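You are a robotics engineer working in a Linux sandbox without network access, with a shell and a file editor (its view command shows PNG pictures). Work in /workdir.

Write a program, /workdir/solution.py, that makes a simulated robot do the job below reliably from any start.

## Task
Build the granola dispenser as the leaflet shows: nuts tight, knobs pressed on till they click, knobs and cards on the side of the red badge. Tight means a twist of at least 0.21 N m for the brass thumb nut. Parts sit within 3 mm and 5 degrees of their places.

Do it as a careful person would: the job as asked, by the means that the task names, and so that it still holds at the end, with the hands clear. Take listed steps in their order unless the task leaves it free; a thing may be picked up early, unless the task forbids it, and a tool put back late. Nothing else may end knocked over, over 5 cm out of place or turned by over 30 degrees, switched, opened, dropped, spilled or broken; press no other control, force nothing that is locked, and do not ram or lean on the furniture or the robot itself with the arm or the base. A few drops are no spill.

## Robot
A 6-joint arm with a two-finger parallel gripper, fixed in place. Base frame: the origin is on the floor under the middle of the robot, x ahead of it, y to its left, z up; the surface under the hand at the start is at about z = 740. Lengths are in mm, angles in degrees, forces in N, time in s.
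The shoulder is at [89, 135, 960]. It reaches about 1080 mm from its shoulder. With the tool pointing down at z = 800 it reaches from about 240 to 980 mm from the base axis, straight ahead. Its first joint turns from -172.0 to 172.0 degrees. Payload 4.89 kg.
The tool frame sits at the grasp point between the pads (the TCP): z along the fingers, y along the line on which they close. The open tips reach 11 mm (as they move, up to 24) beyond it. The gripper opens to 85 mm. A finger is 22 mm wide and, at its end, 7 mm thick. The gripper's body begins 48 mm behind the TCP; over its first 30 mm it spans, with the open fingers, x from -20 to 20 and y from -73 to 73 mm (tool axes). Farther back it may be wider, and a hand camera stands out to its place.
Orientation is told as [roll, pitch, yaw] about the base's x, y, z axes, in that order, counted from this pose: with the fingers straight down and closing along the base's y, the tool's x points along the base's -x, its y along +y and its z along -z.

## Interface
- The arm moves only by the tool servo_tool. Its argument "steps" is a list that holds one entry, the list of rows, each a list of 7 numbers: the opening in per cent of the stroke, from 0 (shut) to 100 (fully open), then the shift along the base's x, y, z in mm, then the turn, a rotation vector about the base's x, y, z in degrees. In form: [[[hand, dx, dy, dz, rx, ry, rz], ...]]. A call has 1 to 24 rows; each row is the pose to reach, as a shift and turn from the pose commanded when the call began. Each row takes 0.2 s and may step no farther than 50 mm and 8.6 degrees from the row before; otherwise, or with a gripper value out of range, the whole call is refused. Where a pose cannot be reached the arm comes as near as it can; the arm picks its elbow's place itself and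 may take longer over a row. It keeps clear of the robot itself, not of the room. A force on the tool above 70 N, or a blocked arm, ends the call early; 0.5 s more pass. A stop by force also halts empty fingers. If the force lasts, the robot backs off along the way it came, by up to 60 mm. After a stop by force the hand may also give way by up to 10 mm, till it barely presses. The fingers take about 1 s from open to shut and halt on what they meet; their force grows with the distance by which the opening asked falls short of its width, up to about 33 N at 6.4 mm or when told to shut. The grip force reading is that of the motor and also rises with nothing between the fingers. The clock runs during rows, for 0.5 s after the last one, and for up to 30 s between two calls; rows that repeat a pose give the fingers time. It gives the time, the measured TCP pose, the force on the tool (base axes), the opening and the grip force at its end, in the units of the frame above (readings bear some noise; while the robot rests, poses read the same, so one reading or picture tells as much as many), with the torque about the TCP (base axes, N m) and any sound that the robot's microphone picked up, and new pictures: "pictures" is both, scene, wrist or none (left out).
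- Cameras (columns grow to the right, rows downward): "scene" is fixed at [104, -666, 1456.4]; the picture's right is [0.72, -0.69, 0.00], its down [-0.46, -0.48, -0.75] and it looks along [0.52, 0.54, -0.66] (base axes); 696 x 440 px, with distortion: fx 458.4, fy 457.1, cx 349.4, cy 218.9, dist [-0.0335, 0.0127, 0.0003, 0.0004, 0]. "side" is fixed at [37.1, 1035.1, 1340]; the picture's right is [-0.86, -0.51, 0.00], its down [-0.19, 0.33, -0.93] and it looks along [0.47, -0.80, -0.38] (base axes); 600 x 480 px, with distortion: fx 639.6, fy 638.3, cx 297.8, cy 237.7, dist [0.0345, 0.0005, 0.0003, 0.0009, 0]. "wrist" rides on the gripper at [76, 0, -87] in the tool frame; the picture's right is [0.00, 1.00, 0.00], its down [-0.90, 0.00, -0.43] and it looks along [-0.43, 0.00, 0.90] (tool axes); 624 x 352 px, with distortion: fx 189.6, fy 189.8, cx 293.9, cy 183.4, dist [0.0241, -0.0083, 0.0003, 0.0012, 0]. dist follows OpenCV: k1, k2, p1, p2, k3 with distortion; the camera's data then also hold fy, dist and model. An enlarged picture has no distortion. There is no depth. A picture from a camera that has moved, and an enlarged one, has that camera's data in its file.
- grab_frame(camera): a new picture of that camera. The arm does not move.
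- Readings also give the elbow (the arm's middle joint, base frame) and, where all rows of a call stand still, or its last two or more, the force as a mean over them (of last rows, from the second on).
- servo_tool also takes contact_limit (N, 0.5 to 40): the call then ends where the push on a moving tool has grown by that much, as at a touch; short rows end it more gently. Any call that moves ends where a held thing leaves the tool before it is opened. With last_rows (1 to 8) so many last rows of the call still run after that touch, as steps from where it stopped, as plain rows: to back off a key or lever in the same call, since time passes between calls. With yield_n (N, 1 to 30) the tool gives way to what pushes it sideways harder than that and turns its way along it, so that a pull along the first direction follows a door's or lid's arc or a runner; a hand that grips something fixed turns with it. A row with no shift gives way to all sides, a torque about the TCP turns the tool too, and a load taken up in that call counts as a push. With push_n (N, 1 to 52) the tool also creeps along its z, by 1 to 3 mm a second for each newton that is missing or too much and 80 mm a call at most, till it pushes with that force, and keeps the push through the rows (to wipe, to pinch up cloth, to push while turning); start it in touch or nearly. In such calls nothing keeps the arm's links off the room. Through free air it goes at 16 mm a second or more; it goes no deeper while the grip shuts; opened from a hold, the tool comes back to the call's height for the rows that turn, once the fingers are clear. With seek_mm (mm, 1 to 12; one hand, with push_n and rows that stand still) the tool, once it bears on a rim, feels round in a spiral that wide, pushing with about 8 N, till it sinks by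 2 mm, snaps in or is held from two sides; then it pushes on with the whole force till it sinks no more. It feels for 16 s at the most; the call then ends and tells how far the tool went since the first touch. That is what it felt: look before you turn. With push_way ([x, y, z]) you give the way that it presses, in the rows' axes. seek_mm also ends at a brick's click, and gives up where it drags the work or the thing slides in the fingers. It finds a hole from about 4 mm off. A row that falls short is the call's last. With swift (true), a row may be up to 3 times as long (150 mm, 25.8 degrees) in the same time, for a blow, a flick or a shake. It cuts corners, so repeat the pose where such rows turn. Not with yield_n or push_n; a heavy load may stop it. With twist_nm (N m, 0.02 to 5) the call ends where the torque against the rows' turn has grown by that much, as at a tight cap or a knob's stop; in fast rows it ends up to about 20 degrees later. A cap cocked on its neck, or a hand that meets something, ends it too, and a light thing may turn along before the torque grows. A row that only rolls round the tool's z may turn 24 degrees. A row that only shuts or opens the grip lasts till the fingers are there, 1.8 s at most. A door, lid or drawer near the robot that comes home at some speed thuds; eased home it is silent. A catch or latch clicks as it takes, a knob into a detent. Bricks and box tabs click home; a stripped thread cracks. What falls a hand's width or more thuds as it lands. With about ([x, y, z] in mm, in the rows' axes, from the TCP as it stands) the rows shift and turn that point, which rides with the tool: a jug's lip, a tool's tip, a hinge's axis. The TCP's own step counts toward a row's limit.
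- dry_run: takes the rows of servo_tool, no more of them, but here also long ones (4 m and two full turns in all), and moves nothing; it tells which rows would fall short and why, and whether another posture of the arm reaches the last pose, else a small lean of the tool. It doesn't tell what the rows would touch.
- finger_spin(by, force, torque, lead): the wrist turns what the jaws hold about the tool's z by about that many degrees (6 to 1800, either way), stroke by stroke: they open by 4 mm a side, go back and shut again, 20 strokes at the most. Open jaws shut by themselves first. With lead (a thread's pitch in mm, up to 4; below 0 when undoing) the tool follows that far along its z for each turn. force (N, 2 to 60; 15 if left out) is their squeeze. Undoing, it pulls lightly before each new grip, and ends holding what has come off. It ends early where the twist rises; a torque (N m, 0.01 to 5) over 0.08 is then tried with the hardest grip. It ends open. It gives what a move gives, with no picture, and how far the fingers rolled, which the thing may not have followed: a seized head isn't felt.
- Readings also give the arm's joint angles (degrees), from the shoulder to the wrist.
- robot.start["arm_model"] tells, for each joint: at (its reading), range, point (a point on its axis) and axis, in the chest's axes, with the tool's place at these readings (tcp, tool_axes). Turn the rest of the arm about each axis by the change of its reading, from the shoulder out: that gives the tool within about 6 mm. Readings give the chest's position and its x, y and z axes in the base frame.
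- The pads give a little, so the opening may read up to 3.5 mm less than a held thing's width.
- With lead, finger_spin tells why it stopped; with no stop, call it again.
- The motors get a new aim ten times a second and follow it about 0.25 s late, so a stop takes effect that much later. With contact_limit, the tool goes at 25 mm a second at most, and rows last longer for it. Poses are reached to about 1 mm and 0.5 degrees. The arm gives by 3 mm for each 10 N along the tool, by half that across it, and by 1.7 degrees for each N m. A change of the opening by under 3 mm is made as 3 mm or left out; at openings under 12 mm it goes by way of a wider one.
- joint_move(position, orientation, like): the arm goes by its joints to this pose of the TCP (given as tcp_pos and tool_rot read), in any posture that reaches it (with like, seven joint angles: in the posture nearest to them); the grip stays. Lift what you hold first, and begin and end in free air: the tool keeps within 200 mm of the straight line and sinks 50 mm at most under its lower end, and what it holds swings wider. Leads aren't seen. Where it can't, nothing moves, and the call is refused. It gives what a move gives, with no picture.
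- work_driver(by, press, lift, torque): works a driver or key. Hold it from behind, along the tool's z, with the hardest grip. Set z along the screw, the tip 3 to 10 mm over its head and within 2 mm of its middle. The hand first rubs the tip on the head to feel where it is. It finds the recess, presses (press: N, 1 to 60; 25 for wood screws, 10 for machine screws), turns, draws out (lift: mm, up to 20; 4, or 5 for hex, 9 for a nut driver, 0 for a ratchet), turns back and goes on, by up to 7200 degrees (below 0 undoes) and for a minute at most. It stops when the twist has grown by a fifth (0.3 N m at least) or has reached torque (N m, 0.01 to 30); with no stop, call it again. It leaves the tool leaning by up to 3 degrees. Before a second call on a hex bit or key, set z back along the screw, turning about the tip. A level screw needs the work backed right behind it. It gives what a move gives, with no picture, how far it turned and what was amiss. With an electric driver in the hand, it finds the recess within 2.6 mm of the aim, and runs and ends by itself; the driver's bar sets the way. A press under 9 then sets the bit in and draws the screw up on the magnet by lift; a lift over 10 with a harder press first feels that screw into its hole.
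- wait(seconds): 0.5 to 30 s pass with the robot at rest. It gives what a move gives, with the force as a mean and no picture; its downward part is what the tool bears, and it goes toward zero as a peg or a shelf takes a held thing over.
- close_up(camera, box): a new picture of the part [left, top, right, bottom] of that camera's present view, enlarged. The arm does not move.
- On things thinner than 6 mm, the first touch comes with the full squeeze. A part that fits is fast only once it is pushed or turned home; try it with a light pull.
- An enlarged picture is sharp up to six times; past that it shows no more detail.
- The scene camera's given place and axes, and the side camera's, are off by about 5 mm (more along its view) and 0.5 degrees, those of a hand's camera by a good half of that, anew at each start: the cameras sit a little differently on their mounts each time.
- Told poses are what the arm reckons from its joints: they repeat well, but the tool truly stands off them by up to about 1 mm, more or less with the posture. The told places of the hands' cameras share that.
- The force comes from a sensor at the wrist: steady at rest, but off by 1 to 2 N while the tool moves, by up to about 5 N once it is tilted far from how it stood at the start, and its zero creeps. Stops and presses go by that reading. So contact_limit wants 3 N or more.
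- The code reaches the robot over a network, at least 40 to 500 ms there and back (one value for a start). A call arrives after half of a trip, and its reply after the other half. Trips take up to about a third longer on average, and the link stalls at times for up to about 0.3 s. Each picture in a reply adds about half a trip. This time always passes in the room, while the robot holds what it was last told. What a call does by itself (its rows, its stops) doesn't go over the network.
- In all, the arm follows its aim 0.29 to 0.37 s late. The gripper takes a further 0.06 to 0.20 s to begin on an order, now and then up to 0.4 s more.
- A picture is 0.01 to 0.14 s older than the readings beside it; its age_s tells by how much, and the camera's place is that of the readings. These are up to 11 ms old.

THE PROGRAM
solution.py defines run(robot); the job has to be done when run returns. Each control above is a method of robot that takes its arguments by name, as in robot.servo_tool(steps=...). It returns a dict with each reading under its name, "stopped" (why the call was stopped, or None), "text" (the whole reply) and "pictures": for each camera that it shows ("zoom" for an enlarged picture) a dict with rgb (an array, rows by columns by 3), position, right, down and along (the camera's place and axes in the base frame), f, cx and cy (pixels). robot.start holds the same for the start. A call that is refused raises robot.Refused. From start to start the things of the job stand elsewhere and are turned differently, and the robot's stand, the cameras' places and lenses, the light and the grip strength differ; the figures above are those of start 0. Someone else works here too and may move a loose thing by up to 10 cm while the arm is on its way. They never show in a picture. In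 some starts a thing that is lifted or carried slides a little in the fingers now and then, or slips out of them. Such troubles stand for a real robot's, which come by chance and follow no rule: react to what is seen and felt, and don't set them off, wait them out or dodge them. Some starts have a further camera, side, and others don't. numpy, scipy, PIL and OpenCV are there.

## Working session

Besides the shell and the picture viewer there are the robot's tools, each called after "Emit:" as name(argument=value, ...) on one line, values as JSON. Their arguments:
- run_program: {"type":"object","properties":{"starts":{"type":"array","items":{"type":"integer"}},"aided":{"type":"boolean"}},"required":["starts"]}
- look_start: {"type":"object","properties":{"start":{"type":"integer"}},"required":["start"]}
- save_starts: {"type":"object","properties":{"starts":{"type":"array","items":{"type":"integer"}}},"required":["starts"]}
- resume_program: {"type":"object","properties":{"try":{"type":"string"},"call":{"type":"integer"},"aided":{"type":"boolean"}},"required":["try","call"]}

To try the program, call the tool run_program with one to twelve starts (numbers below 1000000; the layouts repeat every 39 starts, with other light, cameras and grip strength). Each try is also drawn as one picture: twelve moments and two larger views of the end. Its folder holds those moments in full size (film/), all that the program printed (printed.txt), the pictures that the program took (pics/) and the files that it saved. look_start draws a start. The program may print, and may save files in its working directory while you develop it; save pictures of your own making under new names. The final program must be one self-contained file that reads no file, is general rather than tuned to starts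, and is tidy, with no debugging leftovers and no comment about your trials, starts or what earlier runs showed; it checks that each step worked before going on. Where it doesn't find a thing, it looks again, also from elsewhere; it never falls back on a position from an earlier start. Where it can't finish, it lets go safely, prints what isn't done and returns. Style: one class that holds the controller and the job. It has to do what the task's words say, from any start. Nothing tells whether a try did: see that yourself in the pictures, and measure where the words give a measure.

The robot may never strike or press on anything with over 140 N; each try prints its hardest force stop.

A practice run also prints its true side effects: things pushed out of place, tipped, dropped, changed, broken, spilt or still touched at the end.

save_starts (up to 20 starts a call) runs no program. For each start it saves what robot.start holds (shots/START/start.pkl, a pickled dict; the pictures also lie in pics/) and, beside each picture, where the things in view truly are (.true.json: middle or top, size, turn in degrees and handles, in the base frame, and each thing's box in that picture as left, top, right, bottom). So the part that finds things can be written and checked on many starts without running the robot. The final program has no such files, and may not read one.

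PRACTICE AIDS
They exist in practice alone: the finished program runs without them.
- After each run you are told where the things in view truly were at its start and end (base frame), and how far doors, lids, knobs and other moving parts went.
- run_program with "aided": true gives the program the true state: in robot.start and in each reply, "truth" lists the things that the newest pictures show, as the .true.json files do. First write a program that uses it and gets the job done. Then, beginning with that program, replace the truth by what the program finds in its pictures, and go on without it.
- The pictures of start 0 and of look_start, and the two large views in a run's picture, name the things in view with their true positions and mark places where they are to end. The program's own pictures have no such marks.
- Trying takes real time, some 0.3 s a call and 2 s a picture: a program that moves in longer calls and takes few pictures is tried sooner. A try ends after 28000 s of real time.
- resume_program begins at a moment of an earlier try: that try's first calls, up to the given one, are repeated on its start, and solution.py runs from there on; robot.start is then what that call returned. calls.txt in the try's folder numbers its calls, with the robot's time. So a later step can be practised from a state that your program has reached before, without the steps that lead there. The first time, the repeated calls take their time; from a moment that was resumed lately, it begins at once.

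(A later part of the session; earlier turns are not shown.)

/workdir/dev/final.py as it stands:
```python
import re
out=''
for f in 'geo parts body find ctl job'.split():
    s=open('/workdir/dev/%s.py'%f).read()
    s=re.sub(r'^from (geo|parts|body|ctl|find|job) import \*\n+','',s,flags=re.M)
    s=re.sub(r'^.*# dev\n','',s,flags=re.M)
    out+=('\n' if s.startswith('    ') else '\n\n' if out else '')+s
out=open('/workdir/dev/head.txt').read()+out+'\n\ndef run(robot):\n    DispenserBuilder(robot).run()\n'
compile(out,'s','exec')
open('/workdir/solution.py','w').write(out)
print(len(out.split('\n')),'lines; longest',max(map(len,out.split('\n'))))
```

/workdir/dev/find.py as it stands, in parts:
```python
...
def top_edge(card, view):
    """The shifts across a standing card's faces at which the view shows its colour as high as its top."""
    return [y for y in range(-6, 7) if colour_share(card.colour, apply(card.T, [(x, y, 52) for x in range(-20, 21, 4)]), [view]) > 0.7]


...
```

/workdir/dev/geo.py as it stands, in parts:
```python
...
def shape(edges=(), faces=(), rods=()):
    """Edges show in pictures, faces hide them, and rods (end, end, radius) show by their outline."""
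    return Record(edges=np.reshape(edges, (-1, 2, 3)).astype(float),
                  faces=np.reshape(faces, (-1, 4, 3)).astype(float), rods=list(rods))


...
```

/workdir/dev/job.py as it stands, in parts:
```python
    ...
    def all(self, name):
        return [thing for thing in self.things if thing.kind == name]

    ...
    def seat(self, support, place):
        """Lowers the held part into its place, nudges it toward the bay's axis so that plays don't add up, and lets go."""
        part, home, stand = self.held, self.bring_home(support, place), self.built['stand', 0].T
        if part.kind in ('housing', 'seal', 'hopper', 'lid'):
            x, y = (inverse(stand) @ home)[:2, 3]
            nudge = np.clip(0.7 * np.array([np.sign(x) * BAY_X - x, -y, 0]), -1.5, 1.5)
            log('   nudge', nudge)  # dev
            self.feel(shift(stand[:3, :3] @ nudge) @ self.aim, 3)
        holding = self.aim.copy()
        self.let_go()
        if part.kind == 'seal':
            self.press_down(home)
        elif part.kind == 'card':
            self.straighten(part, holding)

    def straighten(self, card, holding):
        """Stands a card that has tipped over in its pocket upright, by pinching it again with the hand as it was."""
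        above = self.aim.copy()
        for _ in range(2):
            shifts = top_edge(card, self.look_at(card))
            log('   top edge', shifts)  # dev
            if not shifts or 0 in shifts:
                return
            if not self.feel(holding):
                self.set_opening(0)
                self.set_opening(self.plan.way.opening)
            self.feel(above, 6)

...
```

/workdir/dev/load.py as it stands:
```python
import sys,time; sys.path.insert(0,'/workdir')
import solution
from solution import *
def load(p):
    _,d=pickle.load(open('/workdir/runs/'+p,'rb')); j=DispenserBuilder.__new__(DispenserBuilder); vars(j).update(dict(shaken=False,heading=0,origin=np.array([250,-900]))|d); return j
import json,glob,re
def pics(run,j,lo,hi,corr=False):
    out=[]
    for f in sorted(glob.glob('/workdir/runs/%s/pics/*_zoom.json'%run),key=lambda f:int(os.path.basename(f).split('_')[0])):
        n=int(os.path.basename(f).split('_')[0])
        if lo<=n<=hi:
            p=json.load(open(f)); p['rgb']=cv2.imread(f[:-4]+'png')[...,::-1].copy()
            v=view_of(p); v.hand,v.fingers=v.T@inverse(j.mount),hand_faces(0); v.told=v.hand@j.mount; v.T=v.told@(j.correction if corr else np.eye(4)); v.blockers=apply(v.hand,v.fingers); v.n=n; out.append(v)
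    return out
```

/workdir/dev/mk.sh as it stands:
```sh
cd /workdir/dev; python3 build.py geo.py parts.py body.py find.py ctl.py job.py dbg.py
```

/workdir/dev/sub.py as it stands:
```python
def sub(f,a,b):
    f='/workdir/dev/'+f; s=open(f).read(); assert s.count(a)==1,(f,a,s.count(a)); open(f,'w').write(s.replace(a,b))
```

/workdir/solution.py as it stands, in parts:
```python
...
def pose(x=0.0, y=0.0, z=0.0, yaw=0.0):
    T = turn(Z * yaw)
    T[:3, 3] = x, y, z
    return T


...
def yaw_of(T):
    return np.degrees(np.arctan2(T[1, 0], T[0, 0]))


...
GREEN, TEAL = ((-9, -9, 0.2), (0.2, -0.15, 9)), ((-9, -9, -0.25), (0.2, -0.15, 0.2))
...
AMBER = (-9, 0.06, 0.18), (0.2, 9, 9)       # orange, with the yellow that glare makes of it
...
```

View /tmp/a.png

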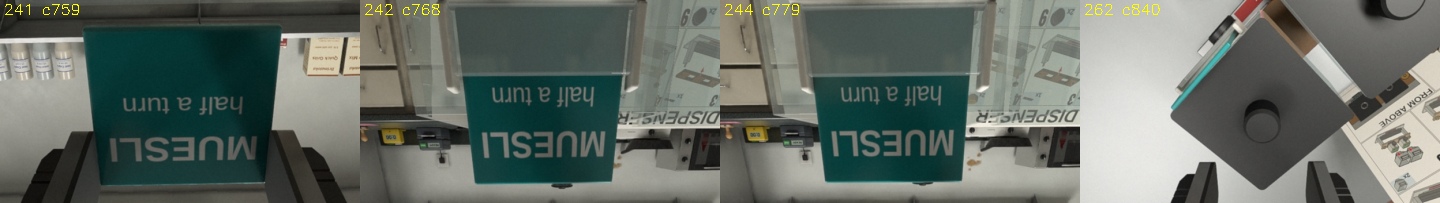

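```bash
cd /workdir/dev; cat > /tmp/ed.py <<'E'
from sub import sub
sub('find.py','''[(x, y, 52) for x in range(-20, 21, 4)]''','''[(x, y, 50) for x in range(-20, 21, 4)]''')
sub('job.py','''        elif part.kind == 'card':
            self.straighten''','''        elif part.kind == 'card' and part.width < 20:
            self.straighten''')
sub('job.py','''by pinching it again with the hand as it was''','''by pinching its faces again with the hand as it was''')
E
PYTHONPATH=. python3 /tmp/ed.py; sh mk.sh; cat > t59.py <<'E'
from load import *
j=load('068_start287/ck_catcher0.pkl'); same=0
for d in sorted(glob.glob('/workdir/runs/06[48]_*')+glob.glob('/workdir/runs/07[128]_*')):
    run=d[14:]; fs=sorted(glob.glob(d+'/pics/*_zoom.json'),key=lambda f:int(os.path.basename(f).split('_')[0]))
    P=[(int(os.path.basename(f).split('_')[0]),np.array(json.load(open(f))['position'])) for f in fs]
    for (m,a),(n,b) in zip(P,P[1:]):
        if 33<b[2]-a[2]<41 and np.linalg.norm((a-b)[:2])<6 and b[2]>1150:
            v,=pics(run,j,n,n)
            r=[sum((top_edge(Record(colour=c,T=pose(*v.hand[:2,3],988+dz,yaw_of(v.hand))),v) for c in (AMBER,TEAL)),[]) for dz in (2,0)]
            same+=r[0]==r[1]
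            if r[0]!=r[1] or not r[1]: print(run,n,r)
print(same)
E
python3 t59.py; python3 final.py && python3 unused.py; cp ../solution.py final_079.py; md5sum ../solution.py
```

```text
068_start286 599 [[-2, -1, 0, 1], [-1, 0, 1]]
068_start287 1016 [[], []]
068_start287 1092 [[4, 5, 6], [5, 6]]
068_start323 676 [[-1, 0, 1], [-1, 0, 1, 2]]
97
2037 lines; longest 148
unused ['__init__']
[]
Counter({120: 62, 130: 33, 140: 6})
439f160a78ab93905a4ef5f4c2e4aede  ../solution.py
```

Emit:
run_program(starts=[334,335,336,337,338,339,340,341,342,343,344,345])

```text
start 334: the program ran to its end; ended at 2212 s after 855 calls; force stops 0; side effects: none; picture: runs/079_start334/film.png
truly, at the start (base frame, mm): crumb catcher middle [580.0, -94.0, 748.0], turned -91.0 degrees; wooden bridge middle [675.0, -78.0, 745.0], turned -94.0 degrees; dispenser chute middle [567.0, 303.0, 758.0], turned -54.0 degrees; wheel housing middle [652.0, 211.0, 770.0], turned -76.0 degrees; hopper seal middle [678.0, 313.0, 747.0], turned -106.0 degrees; clear hopper middle [820.0, 108.0, 792.0], turned -101.0 degrees; hopper lid middle [855.0, 248.0, 754.0], turned 33.0 degrees; paddle wheel middle [565.0, 64.0, 759.0], turned -84.0 degrees; orange granola card middle [583.0, -369.0, 771.0], turned -113.0 degrees; dispenser chute middle [762.0, -281.0, 758.0], turned -94.0 degrees; wheel housing middle [767.0, -402.0, 770.0], turned -166.0 degrees; hopper seal middle [848.0, -569.0, 747.0], turned 163.0 degrees; clear hopper middle [992.0, -275.0, 792.0], turned -135.0 degrees; hopper lid middle [886.0, -428.0, 754.0], turned 61.0 degrees; paddle wheel middle [593.0, -276.0, 759.0], turned -84.0 degrees; teal muesli card middle [624.0, -386.0, 771.0], turned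 -113.0 degrees
truly, at the end (base frame, mm): crumb catcher middle [796.0, -101.0, 759.0], turned 89.0 degrees; wooden bridge middle [795.0, -100.0, 843.0], turned -90.0 degrees; dispenser chute middle [796.0, -48.0, 844.0], turned 180.0 degrees; wheel housing middle [795.0, -49.0, 885.0], turned -90.0 degrees; hopper seal middle [795.0, -48.0, 917.0], turned 180.0 degrees; clear hopper middle [792.0, -48.0, 964.0], turned -90.0 degrees; hopper lid middle [795.0, -47.0, 1023.0], turned 90.0 degrees; paddle wheel middle [785.0, -49.0, 888.0], turned -90.0 degrees; orange granola card middle [748.0, -48.0, 1014.0], turned -90.0 degrees; dispenser chute middle [795.0, -153.0, 844.0], turned -90.0 degrees; wheel housing middle [796.0, -153.0, 885.0], turned -90.0 degrees; hopper seal middle [795.0, -152.0, 917.0], turned 180.0 degrees; clear hopper middle [791.0, -152.0, 964.0], turned -91.0 degrees; hopper lid middle [795.0, -152.0, 1023.0], turned 89.0 degrees; paddle wheel middle [785.0, -152.0, 888.0], turned -90.0 degrees; teal muesli card middle [748.0, -151.0, 1014.0], turned -91.0 degrees
While fitting the catcher: the catcher could not be picked up.
While fitting the knob: the knob could not be picked up.
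While fitting the lid: the lid slipped out of the fingers.
The dispenser is built.

start 335: the program ran to its end; ended at 1283 s after 424 calls; force stops 0; side effects: gd chute0 on the floor; picture: runs/079_start335/film.png
truly, at the start (base frame, mm): crumb catcher middle [708.0, -23.0, 748.0], turned -88.0 degrees; wooden bridge middle [810.0, -15.0, 745.0], turned -93.0 degrees; dispenser chute middle [947.0, 447.0, 758.0], turned -65.0 degrees; wheel housing middle [869.0, 191.0, 770.0], turned -60.0 degrees; hopper seal middle [773.0, 384.0, 747.0], turned 100.0 degrees; clear hopper middle [997.0, 210.0, 792.0], turned 21.0 degrees; hopper lid middle [1015.0, 344.0, 754.0], turned -88.0 degrees; paddle wheel middle [729.0, 191.0, 759.0], turned -94.0 degrees; orange granola card middle [727.0, -334.0, 771.0], turned -84.0 degrees; dispenser chute middle [1076.0, -295.0, 758.0], turned -94.0 degrees; wheel housing middle [682.0, -460.0, 770.0], turned 91.0 degrees; hopper seal middle [861.0, -444.0, 747.0], turned 29.0 degrees; clear hopper middle [893.0, -234.0, 792.0], turned -110.0 degrees; hopper lid middle [1039.0, -413.0, 754.0], turned 122.0 degrees; paddle wheel middle [734.0, -232.0, 759.0], turned -81.0 degrees; teal muesli card middle [771.0, -330.0, 771.0], turned -84.0 degrees
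truly, at the end (base frame, mm): crumb catcher middle [946.0, 0.0, 759.0], turned -90.0 degrees; wooden bridge middle [945.0, 1.0, 843.0], turned -90.0 degrees; dispenser chute middle [1315.0, 653.0, 24.0], turned -4.0 degrees; wheel housing middle [869.0, 191.0, 770.0], turned -60.0 degrees; hopper seal middle [773.0, 384.0, 747.0], turned 100.0 degrees; clear hopper middle [997.0, 210.0, 792.0], turned 21.0 degrees; hopper lid middle [1015.0, 344.0, 754.0], turned -88.0 degrees; paddle wheel middle [729.0, 191.0, 759.0], turned -94.0 degrees; orange granola card middle [727.0, -334.0, 771.0], turned -84.0 degrees; dispenser chute middle [1076.0, -295.0, 758.0], turned -94.0 degrees; wheel housing middle [682.0, -460.0, 770.0], turned 91.0 degrees; hopper seal middle [861.0, -444.0, 747.0], turned 29.0 degrees; clear hopper middle [893.0, -234.0, 792.0], turned -110.0 degrees; hopper lid middle [1039.0, -413.0, 754.0], turned 122.0 degrees; paddle wheel middle [734.0, -232.0, 759.0], turned -81.0 degrees; teal muesli card middle [771.0, -330.0, 771.0], turned -84.0 degrees
While fitting the chute: the chute slipped out of the fingers.
Stopped: the chute is not to be found.
Not done: left chute, right chute, left housing, right housing, left wheel, right wheel, left knob, right knob, left seal, right seal, left hopper, right hopper, left card, right card, left lid, right lid.

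start 336: the program ran to its end; ended at 2130 s after 874 calls; force stops 0; side effects: none; picture: runs/079_start336/film.png
truly, at the start (base frame, mm): crumb catcher middle [520.0, -84.0, 748.0], turned -94.0 degrees; wooden bridge middle [622.0, -44.0, 745.0], turned -87.0 degrees; dispenser chute middle [538.0, 212.0, 758.0], turned -46.0 degrees; wheel housing middle [663.0, 226.0, 770.0], turned -16.0 degrees; hopper seal middle [632.0, 331.0, 747.0], turned -66.0 degrees; clear hopper middle [832.0, 166.0, 792.0], turned -87.0 degrees; hopper lid middle [823.0, 320.0, 754.0], turned -22.0 degrees; paddle wheel middle [550.0, 128.0, 759.0], turned -94.0 degrees; orange granola card middle [571.0, -391.0, 771.0], turned -103.0 degrees; dispenser chute middle [629.0, -303.0, 758.0], turned 101.0 degrees; wheel housing middle [871.0, -174.0, 770.0], turned -56.0 degrees; hopper seal middle [588.0, -513.0, 747.0], turned -40.0 degrees; clear hopper middle [815.0, -277.0, 792.0], turned -92.0 degrees; hopper lid middle [978.0, -395.0, 754.0], turned -88.0 degrees; paddle wheel middle [524.0, -251.0, 759.0], turned -101.0 degrees; teal muesli card middle [614.0, -401.0, 771.0], turned -103.0 degrees
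truly, at the end (base frame, mm): crumb catcher middle [745.0, -50.0, 759.0], turned -90.0 degrees; wooden bridge middle [745.0, -50.0, 843.0], turned -90.0 degrees; dispenser chute middle [745.0, 1.0, 844.0], turned 180.0 degrees; wheel housing middle [745.0, 1.0, 885.0], turned -90.0 degrees; hopper seal middle [744.0, 1.0, 917.0], turned -90.0 degrees; clear hopper middle [740.0, 1.0, 964.0], turned -90.0 degrees; hopper lid middle [745.0, 1.0, 1023.0], turned -90.0 degrees; paddle wheel middle [735.0, 0.0, 888.0], turned -90.0 degrees; orange granola card middle [696.0, 2.0, 1014.0], turned 90.0 degrees; dispenser chute middle [745.0, -102.0, 844.0], turned 90.0 degrees; wheel housing middle [745.0, -102.0, 885.0], turned -90.0 degrees; hopper seal middle [745.0, -102.0, 917.0], turned 0.0 degrees; clear hopper middle [742.0, -103.0, 964.0], turned -90.0 degrees; hopper lid middle [746.0, -102.0, 1023.0], turned -89.0 degrees; paddle wheel middle [736.0, -103.0, 888.0], turned -89.0 degrees; teal muesli card middle [697.0, -103.0, 1014.0], turned -90.0 degrees
While fitting the seal: the seal slipped out of the fingers.
While fitting the card: the card slipped out of the fingers.
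While fitting the card: the card slipped out of the fingers.
The dispenser is built.

start 337: the program ran to its end; ended at 1817 s after 674 calls; force stops 0; side effects: none; picture: runs/079_start337/film.png
truly, at the start (base frame, mm): crumb catcher middle [514.0, -95.0, 748.0], turned -94.0 degrees; wooden bridge middle [625.0, -32.0, 745.0], turned -92.0 degrees; dispenser chute middle [651.0, 152.0, 758.0], turned -85.0 degrees; wheel housing middle [676.0, 238.0, 770.0], turned -107.0 degrees; hopper seal middle [624.0, 368.0, 747.0], turned -62.0 degrees; clear hopper middle [815.0, 192.0, 792.0], turned -73.0 degrees; hopper lid middle [797.0, 336.0, 754.0], turned -113.0 degrees; paddle wheel middle [529.0, 154.0, 759.0], turned -79.0 degrees; orange granola card middle [491.0, -402.0, 771.0], turned -99.0 degrees; dispenser chute middle [754.0, -235.0, 758.0], turned 89.0 degrees; wheel housing middle [632.0, -327.0, 770.0], turned 130.0 degrees; hopper seal middle [552.0, -558.0, 747.0], turned 36.0 degrees; clear hopper middle [885.0, -207.0, 792.0], turned -114.0 degrees; hopper lid middle [794.0, -374.0, 754.0], turned 55.0 degrees; paddle wheel middle [614.0, -209.0, 759.0], turned -79.0 degrees; teal muesli card middle [534.0, -409.0, 771.0], turned -99.0 degrees
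truly, at the end (base frame, mm): crumb catcher middle [745.0, -51.0, 759.0], turned -90.0 degrees; wooden bridge middle [745.0, -50.0, 843.0], turned -90.0 degrees; dispenser chute middle [745.0, 1.0, 844.0], turned -89.0 degrees; wheel housing middle [744.0, 1.0, 885.0], turned -89.0 degrees; hopper seal middle [744.0, 1.0, 917.0], turned -89.0 degrees; clear hopper middle [740.0, 1.0, 964.0], turned -89.0 degrees; hopper lid middle [744.0, 2.0, 1023.0], turned -179.0 degrees; paddle wheel middle [734.0, 2.0, 888.0], turned -89.0 degrees; orange granola card middle [697.0, 0.0, 1014.0], turned -89.0 degrees; dispenser chute middle [745.0, -103.0, 844.0], turned 90.0 degrees; wheel housing middle [744.0, -103.0, 885.0], turned 89.0 degrees; hopper seal middle [745.0, -103.0, 917.0], turned 89.0 degrees; clear hopper middle [741.0, -103.0, 964.0], turned -91.0 degrees; hopper lid middle [745.0, -103.0, 1023.0], turned 89.0 degrees; paddle wheel middle [735.0, -103.0, 888.0], turned -92.0 degrees; teal muesli card middle [697.0, -101.0, 1014.0], turned -91.0 degrees
While fitting the catcher: the catcher could not be picked up.
While fitting the catcher: the catcher could not be picked up.
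The dispenser is built.

start 338: the program ran to its end; ended at 1621 s after 677 calls; force stops 0; side effects: none; picture: runs/079_start338/film.png
truly, at the start (base frame, mm): crumb catcher middle [579.0, -122.0, 748.0], turned -91.0 degrees; wooden bridge middle [677.0, -159.0, 745.0], turned -87.0 degrees; dispenser chute middle [691.0, 124.0, 758.0], turned 178.0 degrees; wheel housing middle [604.0, 133.0, 770.0], turned -38.0 degrees; hopper seal middle [733.0, 270.0, 747.0], turned 7.0 degrees; clear hopper middle [879.0, 77.0, 792.0], turned 143.0 degrees; hopper lid middle [860.0, 226.0, 754.0], turned -31.0 degrees; paddle wheel middle [686.0, 50.0, 759.0], turned -99.0 degrees; orange granola card middle [541.0, -535.0, 771.0], turned -105.0 degrees; dispenser chute middle [788.0, -375.0, 758.0], turned 111.0 degrees; wheel housing middle [992.0, -524.0, 770.0], turned -72.0 degrees; hopper seal middle [710.0, -471.0, 747.0], turned -12.0 degrees; clear hopper middle [1015.0, -400.0, 792.0], turned -127.0 degrees; hopper lid middle [857.0, -491.0, 754.0], turned 112.0 degrees; paddle wheel middle [591.0, -340.0, 759.0], turned -87.0 degrees; teal muesli card middle [584.0, -546.0, 771.0], turned -105.0 degrees
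truly, at the end (base frame, mm): crumb catcher middle [795.0, -150.0, 759.0], turned -90.0 degrees; wooden bridge middle [795.0, -150.0, 843.0], turned -90.0 degrees; dispenser chute middle [796.0, -98.0, 844.0], turned 90.0 degrees; wheel housing middle [796.0, -98.0, 885.0], turned -91.0 degrees; hopper seal middle [796.0, -98.0, 917.0], turned -1.0 degrees; clear hopper middle [791.0, -97.0, 964.0], turned -91.0 degrees; hopper lid middle [795.0, -98.0, 1023.0], turned -91.0 degrees; paddle wheel middle [786.0, -97.0, 888.0], turned -91.0 degrees; orange granola card middle [747.0, -97.0, 1014.0], turned -91.0 degrees; dispenser chute middle [796.0, -202.0, 844.0], turned 90.0 degrees; wheel housing middle [796.0, -202.0, 885.0], turned -91.0 degrees; hopper seal middle [796.0, -202.0, 917.0], turned 89.0 degrees; clear hopper middle [792.0, -202.0, 964.0], turned -91.0 degrees; hopper lid middle [795.0, -202.0, 1023.0], turned 89.0 degrees; paddle wheel middle [786.0, -201.0, 888.0], turned -91.0 degrees; teal muesli card middle [747.0, -202.0, 1014.0], turned -91.0 degrees
While fitting the seal: the seal could not be picked up.
The dispenser is built.

start 339: the program ran to its end; ended at 1925 s after 710 calls; force stops 0; side effects: none; picture: runs/079_start339/film.png
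truly, at the start (base frame, mm): crumb catcher middle [630.0, -7.0, 748.0], turned -92.0 degrees; wooden bridge middle [723.0, 4.0, 745.0], turned -88.0 degrees; dispenser chute middle [660.0, 367.0, 758.0], turned 176.0 degrees; wheel housing middle [780.0, 219.0, 770.0], turned 41.0 degrees; hopper seal middle [772.0, 405.0, 747.0], turned -139.0 degrees; clear hopper middle [934.0, 218.0, 792.0], turned -105.0 degrees; hopper lid middle [903.0, 354.0, 754.0], turned -147.0 degrees; paddle wheel middle [631.0, 203.0, 759.0], turned -79.0 degrees; orange granola card middle [680.0, -296.0, 771.0], turned -77.0 degrees; dispenser chute middle [769.0, -183.0, 758.0], turned -85.0 degrees; wheel housing middle [656.0, -428.0, 770.0], turned 157.0 degrees; hopper seal middle [1079.0, -228.0, 747.0], turned -48.0 degrees; clear hopper middle [922.0, -212.0, 792.0], turned 165.0 degrees; hopper lid middle [811.0, -371.0, 754.0], turned -88.0 degrees; paddle wheel middle [628.0, -189.0, 759.0], turned -94.0 degrees; teal muesli card middle [723.0, -286.0, 771.0], turned -77.0 degrees
truly, at the end (base frame, mm): crumb catcher middle [846.0, 0.0, 759.0], turned -90.0 degrees; wooden bridge middle [846.0, 0.0, 843.0], turned -90.0 degrees; dispenser chute middle [846.0, 52.0, 844.0], turned 89.0 degrees; wheel housing middle [845.0, 52.0, 885.0], turned 89.0 degrees; hopper seal middle [844.0, 52.0, 917.0], turned 179.0 degrees; clear hopper middle [842.0, -52.0, 964.0], turned -91.0 degrees; hopper lid middle [844.0, 53.0, 1023.0], turned 180.0 degrees; paddle wheel middle [835.0, 52.0, 888.0], turned -91.0 degrees; orange granola card middle [797.0, 53.0, 1014.0], turned -90.0 degrees; dispenser chute middle [846.0, -52.0, 844.0], turned 180.0 degrees; wheel housing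 middle [846.0, -52.0, 885.0], turned 89.0 degrees; hopper seal middle [846.0, -52.0, 917.0], turned -91.0 degrees; clear hopper middle [841.0, 52.0, 964.0], turned -90.0 degrees; hopper lid middle [846.0, -52.0, 1023.0], turned -90.0 degrees; paddle wheel middle [836.0, -53.0, 888.0], turned -91.0 degrees; teal muesli card middle [797.0, -51.0, 1014.0], turned -91.0 degrees
While fitting the nut: the nut could not be picked up.
The dispenser is built.

start 340: the program ran to its end; ended at 1595 s after 616 calls; force stops 0; side effects: none; picture: runs/079_start340/film.png
truly, at the start (base frame, mm): crumb catcher middle [511.0, -106.0, 748.0], turned -95.0 degrees; wooden bridge middle [629.0, -98.0, 745.0], turned -90.0 degrees; dispenser chute middle [654.0, 114.0, 758.0], turned 180.0 degrees; wheel housing middle [750.0, 345.0, 770.0], turned 114.0 degrees; hopper seal middle [643.0, 228.0, 747.0], turned 131.0 degrees; clear hopper middle [771.0, 116.0, 792.0], turned -95.0 degrees; hopper lid middle [778.0, 236.0, 754.0], turned -94.0 degrees; paddle wheel middle [531.0, 94.0, 759.0], turned -109.0 degrees; orange granola card middle [510.0, -498.0, 771.0], turned -84.0 degrees; dispenser chute middle [763.0, -300.0, 758.0], turned -5.0 degrees; wheel housing middle [636.0, -416.0, 770.0], turned 4.0 degrees; hopper seal middle [764.0, -423.0, 747.0], turned -172.0 degrees; clear hopper middle [896.0, -301.0, 792.0], turned 68.0 degrees; hopper lid middle [745.0, -600.0, 754.0], turned 66.0 degrees; paddle wheel middle [610.0, -317.0, 759.0], turned -88.0 degrees; teal muesli card middle [553.0, -494.0, 771.0], turned -84.0 degrees
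truly, at the end (base frame, mm): crumb catcher middle [746.0, -100.0, 759.0], turned -90.0 degrees; wooden bridge middle [746.0, -100.0, 843.0], turned -90.0 degrees; dispenser chute middle [746.0, -48.0, 844.0], turned 90.0 degrees; wheel housing middle [746.0, -48.0, 885.0], turned 91.0 degrees; hopper seal middle [746.0, -48.0, 917.0], turned 91.0 degrees; clear hopper middle [741.0, -48.0, 964.0], turned -89.0 degrees; hopper lid middle [745.0, -47.0, 1023.0], turned -89.0 degrees; paddle wheel middle [735.0, -48.0, 888.0], turned -90.0 degrees; orange granola card middle [697.0, -48.0, 1014.0], turned -89.0 degrees; dispenser chute middle [746.0, -152.0, 844.0], turned 0.0 degrees; wheel housing middle [746.0, -152.0, 885.0], turned 90.0 degrees; hopper seal middle [746.0, -153.0, 917.0], turned 180.0 degrees; clear hopper middle [741.0, -152.0, 964.0], turned -91.0 degrees; hopper lid middle [746.0, -152.0, 1023.0], turned 89.0 degrees; paddle wheel middle [736.0, -153.0, 888.0], turned -90.0 degrees; teal muesli card middle [697.0, -152.0, 1014.0], turned -91.0 degrees
The dispenser is built.

start 341: the program ran to its end; ended at 1509 s after 613 calls; force stops 0; side effects: none; picture: runs/079_start341/film.png
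truly, at the start (base frame, mm): crumb catcher middle [508.0, -77.0, 748.0], turned -93.0 degrees; wooden bridge middle [631.0, -114.0, 745.0], turned -91.0 degrees; dispenser chute middle [676.0, 109.0, 758.0], turned -76.0 degrees; wheel housing middle [655.0, 231.0, 770.0], turned -114.0 degrees; hopper seal middle [749.0, 319.0, 747.0], turned 9.0 degrees; clear hopper middle [799.0, 112.0, 792.0], turned -88.0 degrees; hopper lid middle [804.0, 223.0, 754.0], turned -93.0 degrees; paddle wheel middle [528.0, 78.0, 759.0], turned -91.0 degrees; orange granola card middle [495.0, -391.0, 771.0], turned -104.0 degrees; dispenser chute middle [662.0, -339.0, 758.0], turned -74.0 degrees; wheel housing middle [597.0, -547.0, 770.0], turned 160.0 degrees; hopper seal middle [663.0, -448.0, 747.0], turned -152.0 degrees; clear hopper middle [948.0, -234.0, 792.0], turned 164.0 degrees; hopper lid middle [804.0, -465.0, 754.0], turned 51.0 degrees; paddle wheel middle [519.0, -254.0, 759.0], turned -111.0 degrees; teal muesli card middle [538.0, -402.0, 771.0], turned -104.0 degrees
truly, at the end (base frame, mm): crumb catcher middle [746.0, -100.0, 759.0], turned -90.0 degrees; wooden bridge middle [746.0, -100.0, 843.0], turned -90.0 degrees; dispenser chute middle [746.0, -47.0, 844.0], turned 180.0 degrees; wheel housing middle [746.0, -47.0, 885.0], turned -90.0 degrees; hopper seal middle [745.0, -47.0, 917.0], turned 0.0 degrees; clear hopper middle [741.0, -47.0, 964.0], turned -90.0 degrees; hopper lid middle [745.0, -47.0, 1023.0], turned -90.0 degrees; paddle wheel middle [735.0, -46.0, 888.0], turned -91.0 degrees; orange granola card middle [697.0, -47.0, 1014.0], turned -90.0 degrees; dispenser chute middle [746.0, -152.0, 844.0], turned -90.0 degrees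; wheel housing middle [746.0, -152.0, 885.0], turned 90.0 degrees; hopper seal middle [745.0, -152.0, 917.0], turned -90.0 degrees; clear hopper middle [742.0, -152.0, 964.0], turned -91.0 degrees; hopper lid middle [745.0, -152.0, 1023.0], turned 90.0 degrees; paddle wheel middle [736.0, -152.0, 888.0], turned -91.0 degrees; teal muesli card middle [698.0, -151.0, 1014.0], turned -91.0 degrees
The dispenser is built.

start 342: the program ran to its end; ended at 1782 s after 656 calls; force stops 0; side effects: none; picture: runs/079_start342/film.png
truly, at the start (base frame, mm): crumb catcher middle [619.0, 10.0, 748.0], turned -92.0 degrees; wooden bridge middle [716.0, -22.0, 745.0], turned -90.0 degrees; dispenser chute middle [674.0, 414.0, 758.0], turned 70.0 degrees; wheel housing middle [764.0, 227.0, 770.0], turned 2.0 degrees; hopper seal middle [792.0, 380.0, 747.0], turned 17.0 degrees; clear hopper middle [897.0, 206.0, 792.0], turned -77.0 degrees; hopper lid middle [928.0, 351.0, 754.0], turned -56.0 degrees; paddle wheel middle [615.0, 189.0, 759.0], turned -98.0 degrees; orange granola card middle [652.0, -322.0, 771.0], turned -123.0 degrees; dispenser chute middle [761.0, -209.0, 758.0], turned -81.0 degrees; wheel housing middle [1049.0, -118.0, 770.0], turned -162.0 degrees; hopper seal middle [803.0, -482.0, 747.0], turned -3.0 degrees; clear hopper middle [867.0, -215.0, 792.0], turned -99.0 degrees; hopper lid middle [1072.0, -261.0, 754.0], turned 23.0 degrees; paddle wheel middle [662.0, -216.0, 759.0], turned -56.0 degrees; teal muesli card middle [689.0, -346.0, 771.0], turned -123.0 degrees
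truly, at the end (base frame, mm): crumb catcher middle [845.0, -1.0, 759.0], turned -90.0 degrees; wooden bridge middle [846.0, 0.0, 843.0], turned -90.0 degrees; dispenser chute middle [846.0, 53.0, 844.0], turned 0.0 degrees; wheel housing middle [845.0, 52.0, 885.0], turned -90.0 degrees; hopper seal middle [845.0, 52.0, 917.0], turned 0.0 degrees; clear hopper middle [841.0, 52.0, 964.0], turned -90.0 degrees; hopper lid middle [845.0, 52.0, 1023.0], turned -90.0 degrees; paddle wheel middle [836.0, 52.0, 888.0], turned -90.0 degrees; orange granola card middle [796.0, 52.0, 1014.0], turned -90.0 degrees; dispenser chute middle [846.0, -52.0, 844.0], turned 179.0 degrees; wheel housing middle [846.0, -52.0, 885.0], turned -91.0 degrees; hopper seal middle [845.0, -52.0, 917.0], turned 89.0 degrees; clear hopper middle [842.0, -52.0, 964.0], turned -91.0 degrees; hopper lid middle [846.0, -52.0, 1023.0], turned -1.0 degrees; paddle wheel middle [836.0, -52.0, 888.0], turned -91.0 degrees; teal muesli card middle [797.0, -51.0, 1014.0], turned -91.0 degrees
While fitting the nut: the nut could not be picked up.
The dispenser is built.

start 343: the program ran to its end; ended at 2185 s after 927 calls; force stops 0; side effects: none; picture: runs/079_start343/film.png
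truly, at the start (base frame, mm): crumb catcher middle [502.0, -31.0, 748.0], turned -97.0 degrees; wooden bridge middle [613.0, -15.0, 745.0], turned -82.0 degrees; dispenser chute middle [525.0, 304.0, 758.0], turned -99.0 degrees; wheel housing middle [660.0, 207.0, 770.0], turned -172.0 degrees; hopper seal middle [612.0, 431.0, 747.0], turned 74.0 degrees; clear hopper middle [793.0, 256.0, 792.0], turned -141.0 degrees; hopper lid middle [807.0, 407.0, 754.0], turned 89.0 degrees; paddle wheel middle [543.0, 176.0, 759.0], turned -59.0 degrees; orange granola card middle [513.0, -405.0, 771.0], turned -115.0 degrees; dispenser chute middle [962.0, -292.0, 758.0], turned -158.0 degrees; wheel housing middle [659.0, -303.0, 770.0], turned 156.0 degrees; hopper seal middle [849.0, -497.0, 747.0], turned -131.0 degrees; clear hopper middle [773.0, -210.0, 792.0], turned 167.0 degrees; hopper lid middle [773.0, -344.0, 754.0], turned -87.0 degrees; paddle wheel middle [628.0, -196.0, 759.0], turned -103.0 degrees; teal muesli card middle [553.0, -424.0, 771.0], turned -115.0 degrees
truly, at the end (base frame, mm): crumb catcher middle [745.0, 1.0, 759.0], turned -90.0 degrees; wooden bridge middle [745.0, 0.0, 843.0], turned -90.0 degrees; dispenser chute middle [746.0, 53.0, 844.0], turned -180.0 degrees; wheel housing middle [746.0, 53.0, 885.0], turned 91.0 degrees; hopper seal middle [745.0, 52.0, 917.0], turned 1.0 degrees; clear hopper middle [741.0, 52.0, 964.0], turned -89.0 degrees; hopper lid middle [745.0, 52.0, 1023.0], turned 90.0 degrees; paddle wheel middle [736.0, 53.0, 888.0], turned -90.0 degrees; orange granola card middle [696.0, 51.0, 1014.0], turned -89.0 degrees; dispenser chute middle [746.0, -51.0, 844.0], turned 90.0 degrees; wheel housing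 middle [746.0, -51.0, 885.0], turned 90.0 degrees; hopper seal middle [745.0, -52.0, 917.0], turned -90.0 degrees; clear hopper middle [741.0, -52.0, 964.0], turned -90.0 degrees; hopper lid middle [745.0, -52.0, 1023.0], turned -90.0 degrees; paddle wheel middle [735.0, -51.0, 888.0], turned -90.0 degrees; teal muesli card middle [697.0, -52.0, 1014.0], turned -90.0 degrees
While fitting the nut: the nut slipped out of the fingers.
While fitting the card: the card slipped out of the fingers.
While fitting the card: the card slipped out of the fingers.
While fitting the card: the card could not be picked up.
The dispenser is built.

start 344: the program ran to its end; ended at 2030 s after 743 calls; force stops 0; side effects: none; picture: runs/079_start344/film.png
truly, at the start (base frame, mm): crumb catcher middle [610.0, -194.0, 748.0], turned -93.0 degrees; wooden bridge middle [717.0, -148.0, 745.0], turned -91.0 degrees; dispenser chute middle [778.0, 30.0, 758.0], turned -87.0 degrees; wheel housing middle [723.0, 141.0, 770.0], turned -168.0 degrees; hopper seal middle [711.0, 288.0, 747.0], turned -13.0 degrees; clear hopper middle [891.0, 67.0, 792.0], turned -91.0 degrees; hopper lid middle [821.0, 261.0, 754.0], turned 4.0 degrees; paddle wheel middle [662.0, 59.0, 759.0], turned -104.0 degrees; orange granola card middle [640.0, -581.0, 771.0], turned -102.0 degrees; dispenser chute middle [701.0, -442.0, 758.0], turned 98.0 degrees; wheel housing middle [1011.0, -391.0, 770.0], turned -111.0 degrees; hopper seal middle [863.0, -673.0, 747.0], turned 153.0 degrees; clear hopper middle [869.0, -374.0, 792.0], turned -86.0 degrees; hopper lid middle [948.0, -523.0, 754.0], turned -83.0 degrees; paddle wheel middle [711.0, -327.0, 759.0], turned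 -102.0 degrees; teal muesli card middle [683.0, -590.0, 771.0], turned -102.0 degrees
truly, at the end (base frame, mm): crumb catcher middle [844.0, -150.0, 759.0], turned -90.0 degrees; wooden bridge middle [844.0, -149.0, 843.0], turned -90.0 degrees; dispenser chute middle [845.0, -98.0, 844.0], turned -180.0 degrees; wheel housing middle [845.0, -98.0, 885.0], turned 90.0 degrees; hopper seal middle [845.0, -97.0, 917.0], turned 0.0 degrees; clear hopper middle [841.0, -98.0, 964.0], turned -90.0 degrees; hopper lid middle [844.0, -98.0, 1023.0], turned 1.0 degrees; paddle wheel middle [834.0, -97.0, 888.0], turned -91.0 degrees; orange granola card middle [797.0, -98.0, 1014.0], turned -90.0 degrees; dispenser chute middle [845.0, -201.0, 844.0], turned 90.0 degrees; wheel housing middle [846.0, -202.0, 885.0], turned 90.0 degrees; hopper seal middle [845.0, -202.0, 917.0], turned 180.0 degrees; clear hopper middle [842.0, -203.0, 964.0], turned -91.0 degrees; hopper lid middle [845.0, -202.0, 1023.0], turned -91.0 degrees; paddle wheel middle [834.0, -202.0, 888.0], turned -90.0 degrees; teal muesli card middle [797.0, -202.0, 1014.0], turned -91.0 degrees
While fitting the knob: the knob slipped out of the fingers.
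While fitting the seal: the seal could not be picked up.
The dispenser is built.

start 345: the program ran to its end; ended at 1975 s after 867 calls; force stops 0; side effects: none; picture: runs/079_start345/film.png
truly, at the start (base frame, mm): crumb catcher middle [520.0, 12.0, 748.0], turned 93.0 degrees; wooden bridge middle [616.0, 19.0, 745.0], turned -87.0 degrees; dispenser chute middle [666.0, 237.0, 758.0], turned 23.0 degrees; wheel housing middle [511.0, 268.0, 770.0], turned -97.0 degrees; hopper seal middle [495.0, 419.0, 747.0], turned 95.0 degrees; clear hopper middle [790.0, 232.0, 792.0], turned -90.0 degrees; hopper lid middle [770.0, 391.0, 754.0], turned 25.0 degrees; paddle wheel middle [557.0, 195.0, 759.0], turned -93.0 degrees; orange granola card middle [523.0, -429.0, 771.0], turned -86.0 degrees; dispenser chute middle [647.0, -188.0, 758.0], turned -96.0 degrees; wheel housing middle [821.0, -364.0, 770.0], turned -114.0 degrees; hopper seal middle [713.0, -280.0, 747.0], turned -93.0 degrees; clear hopper middle [921.0, -179.0, 792.0], turned -15.0 degrees; hopper lid middle [665.0, -445.0, 754.0], turned 31.0 degrees; paddle wheel middle [537.0, -208.0, 759.0], turned -69.0 degrees; teal muesli card middle [567.0, -426.0, 771.0], turned -86.0 degrees
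truly, at the end (base frame, mm): crumb catcher middle [746.0, -1.0, 759.0], turned 90.0 degrees; wooden bridge middle [746.0, 0.0, 843.0], turned -90.0 degrees; dispenser chute middle [747.0, 52.0, 844.0], turned -90.0 degrees; wheel housing middle [746.0, 52.0, 885.0], turned -90.0 degrees; hopper seal middle [745.0, 52.0, 917.0], turned 90.0 degrees; clear hopper middle [742.0, 52.0, 964.0], turned -90.0 degrees; hopper lid middle [745.0, 52.0, 1023.0], turned 0.0 degrees; paddle wheel middle [736.0, 52.0, 888.0], turned -90.0 degrees; orange granola card middle [697.0, 52.0, 1014.0], turned 89.0 degrees; dispenser chute middle [746.0, -51.0, 844.0], turned -180.0 degrees; wheel housing middle [746.0, -51.0, 885.0], turned -89.0 degrees; hopper seal middle [745.0, -52.0, 917.0], turned 1.0 degrees; clear hopper middle [741.0, -52.0, 964.0], turned -89.0 degrees; hopper lid middle [745.0, -52.0, 1023.0], turned 91.0 degrees; paddle wheel middle [735.0, -51.0, 888.0], turned -89.0 degrees; teal muesli card middle [697.0, -53.0, 1014.0], turned -89.0 degrees
While fitting the bridge: the bridge slipped out of the fingers.
While fitting the card: the card slipped out of the fingers.
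While fitting the card: the card slipped out of the fingers.
The dispenser is built.
```

```bash
cd /workdir/dev; md5sum ../solution.py ../runs/079_start345/solution.py; python3 - <<'E'
import glob,json,os,cv2,numpy as np
rows=[]
for s in (336,345):
    fs=sorted(glob.glob('/workdir/runs/079_start%d/pics/*_zoom.json'%s),key=lambda f:int(os.path.basename(f).split('_')[0]))
    ims=[]
    for f in fs:
        p=json.load(open(f))
        if p['along'][2]>-0.1 and p['position'][2]>1020:
            im=cv2.resize(cv2.imread(f[:-4]+'png'),(400,226))
            ims.append(im[::-1,::-1] if p['down'][2]>0 else im); print(s,os.path.basename(f),np.round(p['position']))
    ims=(ims+[np.zeros((226,400,3),np.uint8)]*3)[:3]; rows.append(np.hstack(ims))
cv2.imwrite('/tmp/a.png',np.vstack(rows))
E
```

```text
439f160a78ab93905a4ef5f4c2e4aede  ../solution.py
439f160a78ab93905a4ef5f4c2e4aede  ../runs/079_start345/solution.py
336 819_zoom.json [5.600e+02 1.000e+00 1.064e+03]
336 822_zoom.json [ 561.    0. 1038.]
336 831_zoom.json [ 560.    0. 1075.]
```

View /tmp/a.png

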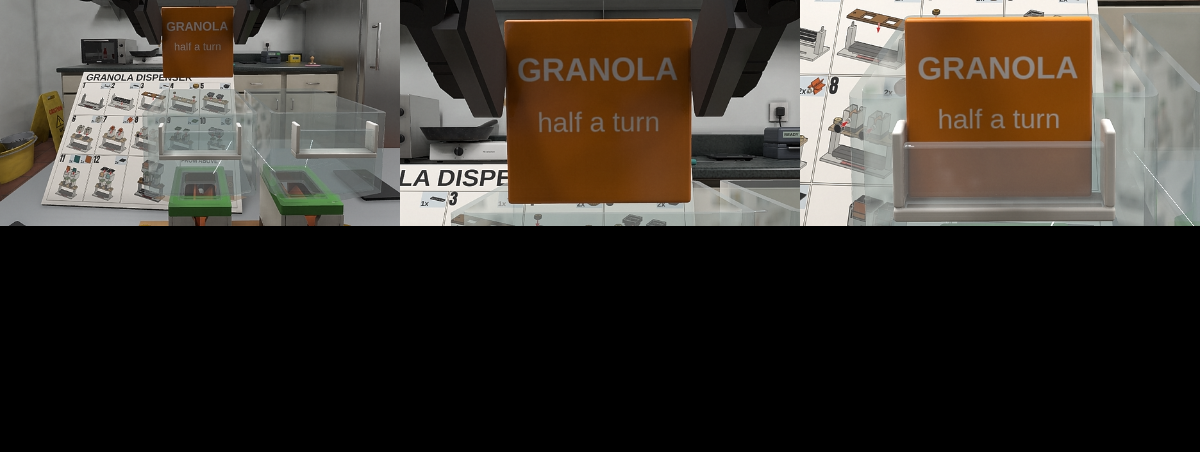

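```bash
cd /workdir/dev; python3 - <<'E'
import glob,json,os,cv2,numpy as np
fs=sorted(glob.glob('/workdir/runs/079_start345/pics/*_zoom.json'),key=lambda f:int(os.path.basename(f).split('_')[0])); ims=[]
for f in fs:
    p=json.load(open(f))
    if p['along'][2]>-0.6 and p['position'][2]>980 and int(os.path.basename(f).split('_')[0])>600:
        ims.append(cv2.resize(cv2.imread(f[:-4]+'png'),(400,226))); print(os.path.basename(f),np.int32(p['position']))
ims=(ims+[np.zeros((226,400,3),np.uint8)]*6)[:6]
cv2.imwrite('/tmp/a.png',np.vstack([np.hstack(ims[:3]),np.hstack(ims[3:])]))
E
```

```text
639_zoom.json [ 526   78 1058]
641_zoom.json [ 525  -78 1057]
830_zoom.json [ 525   78 1057]
832_zoom.json [ 525  -78 1056]
```

View /tmp/a.png

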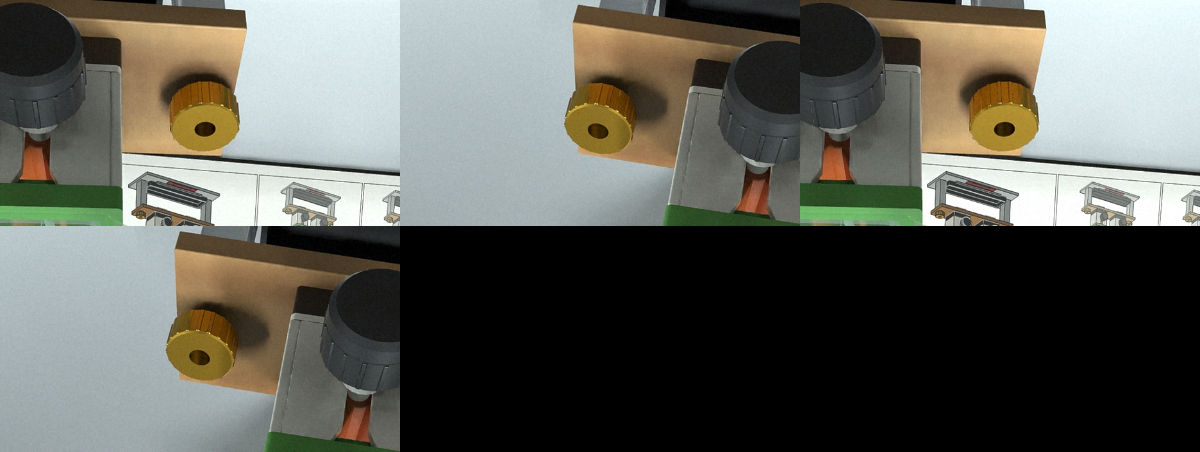

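```bash
cd /workdir/dev; ls ../runs/079_start345/film | tail -4; python3 - <<'E'
import glob,json,os,cv2,numpy as np
fs=sorted(glob.glob('/workdir/runs/079_start345/pics/*_zoom.json'),key=lambda f:int(os.path.basename(f).split('_')[0])); C=[]
Q=np.array([(696,82,1044),(696,22,1044),(696,22,984),(696,82,984)],float)
for f in fs[-110:]:
    p=json.load(open(f)); d=Q-p['position']; z=d@p['along']; uv=np.c_[p['cx']+p['f']*(d@p['right'])/z,p['cy']+p['f']*(d@p['down'])/z]; im=cv2.imread(f[:-4]+'png')
    if (z>0).all() and (uv.mean(0)>0).all() and (uv.mean(0)<im.shape[1::-1]).all():
        w=cv2.warpPerspective(im,cv2.getPerspectiveTransform(np.float32(uv),np.float32([(0,0),(200,0),(200,200),(0,200)])),(200,200))
        C.append((cv2.contourArea(np.float32(uv)),os.path.basename(f),int(p['position'][0]),w))
C.sort(key=lambda c:-c[0]); print([c[1:3] for c in C[:6]]); cv2.imwrite('/tmp/a.png',np.hstack([c[3] for c in C[:6]]))
E
```

```text
08_1243s.png
09_1458s.png
10_1705s.png
11_1975s.png
[('781_zoom.json', 620), ('787_zoom.json', 621), ('868_zoom.json', 745), ('763_zoom.json', 745), ('778_zoom.json', 620), ('759_zoom.json', 746)]
```

View /tmp/a.png

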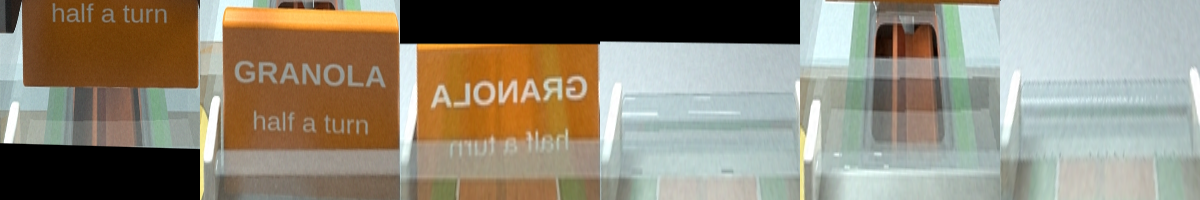

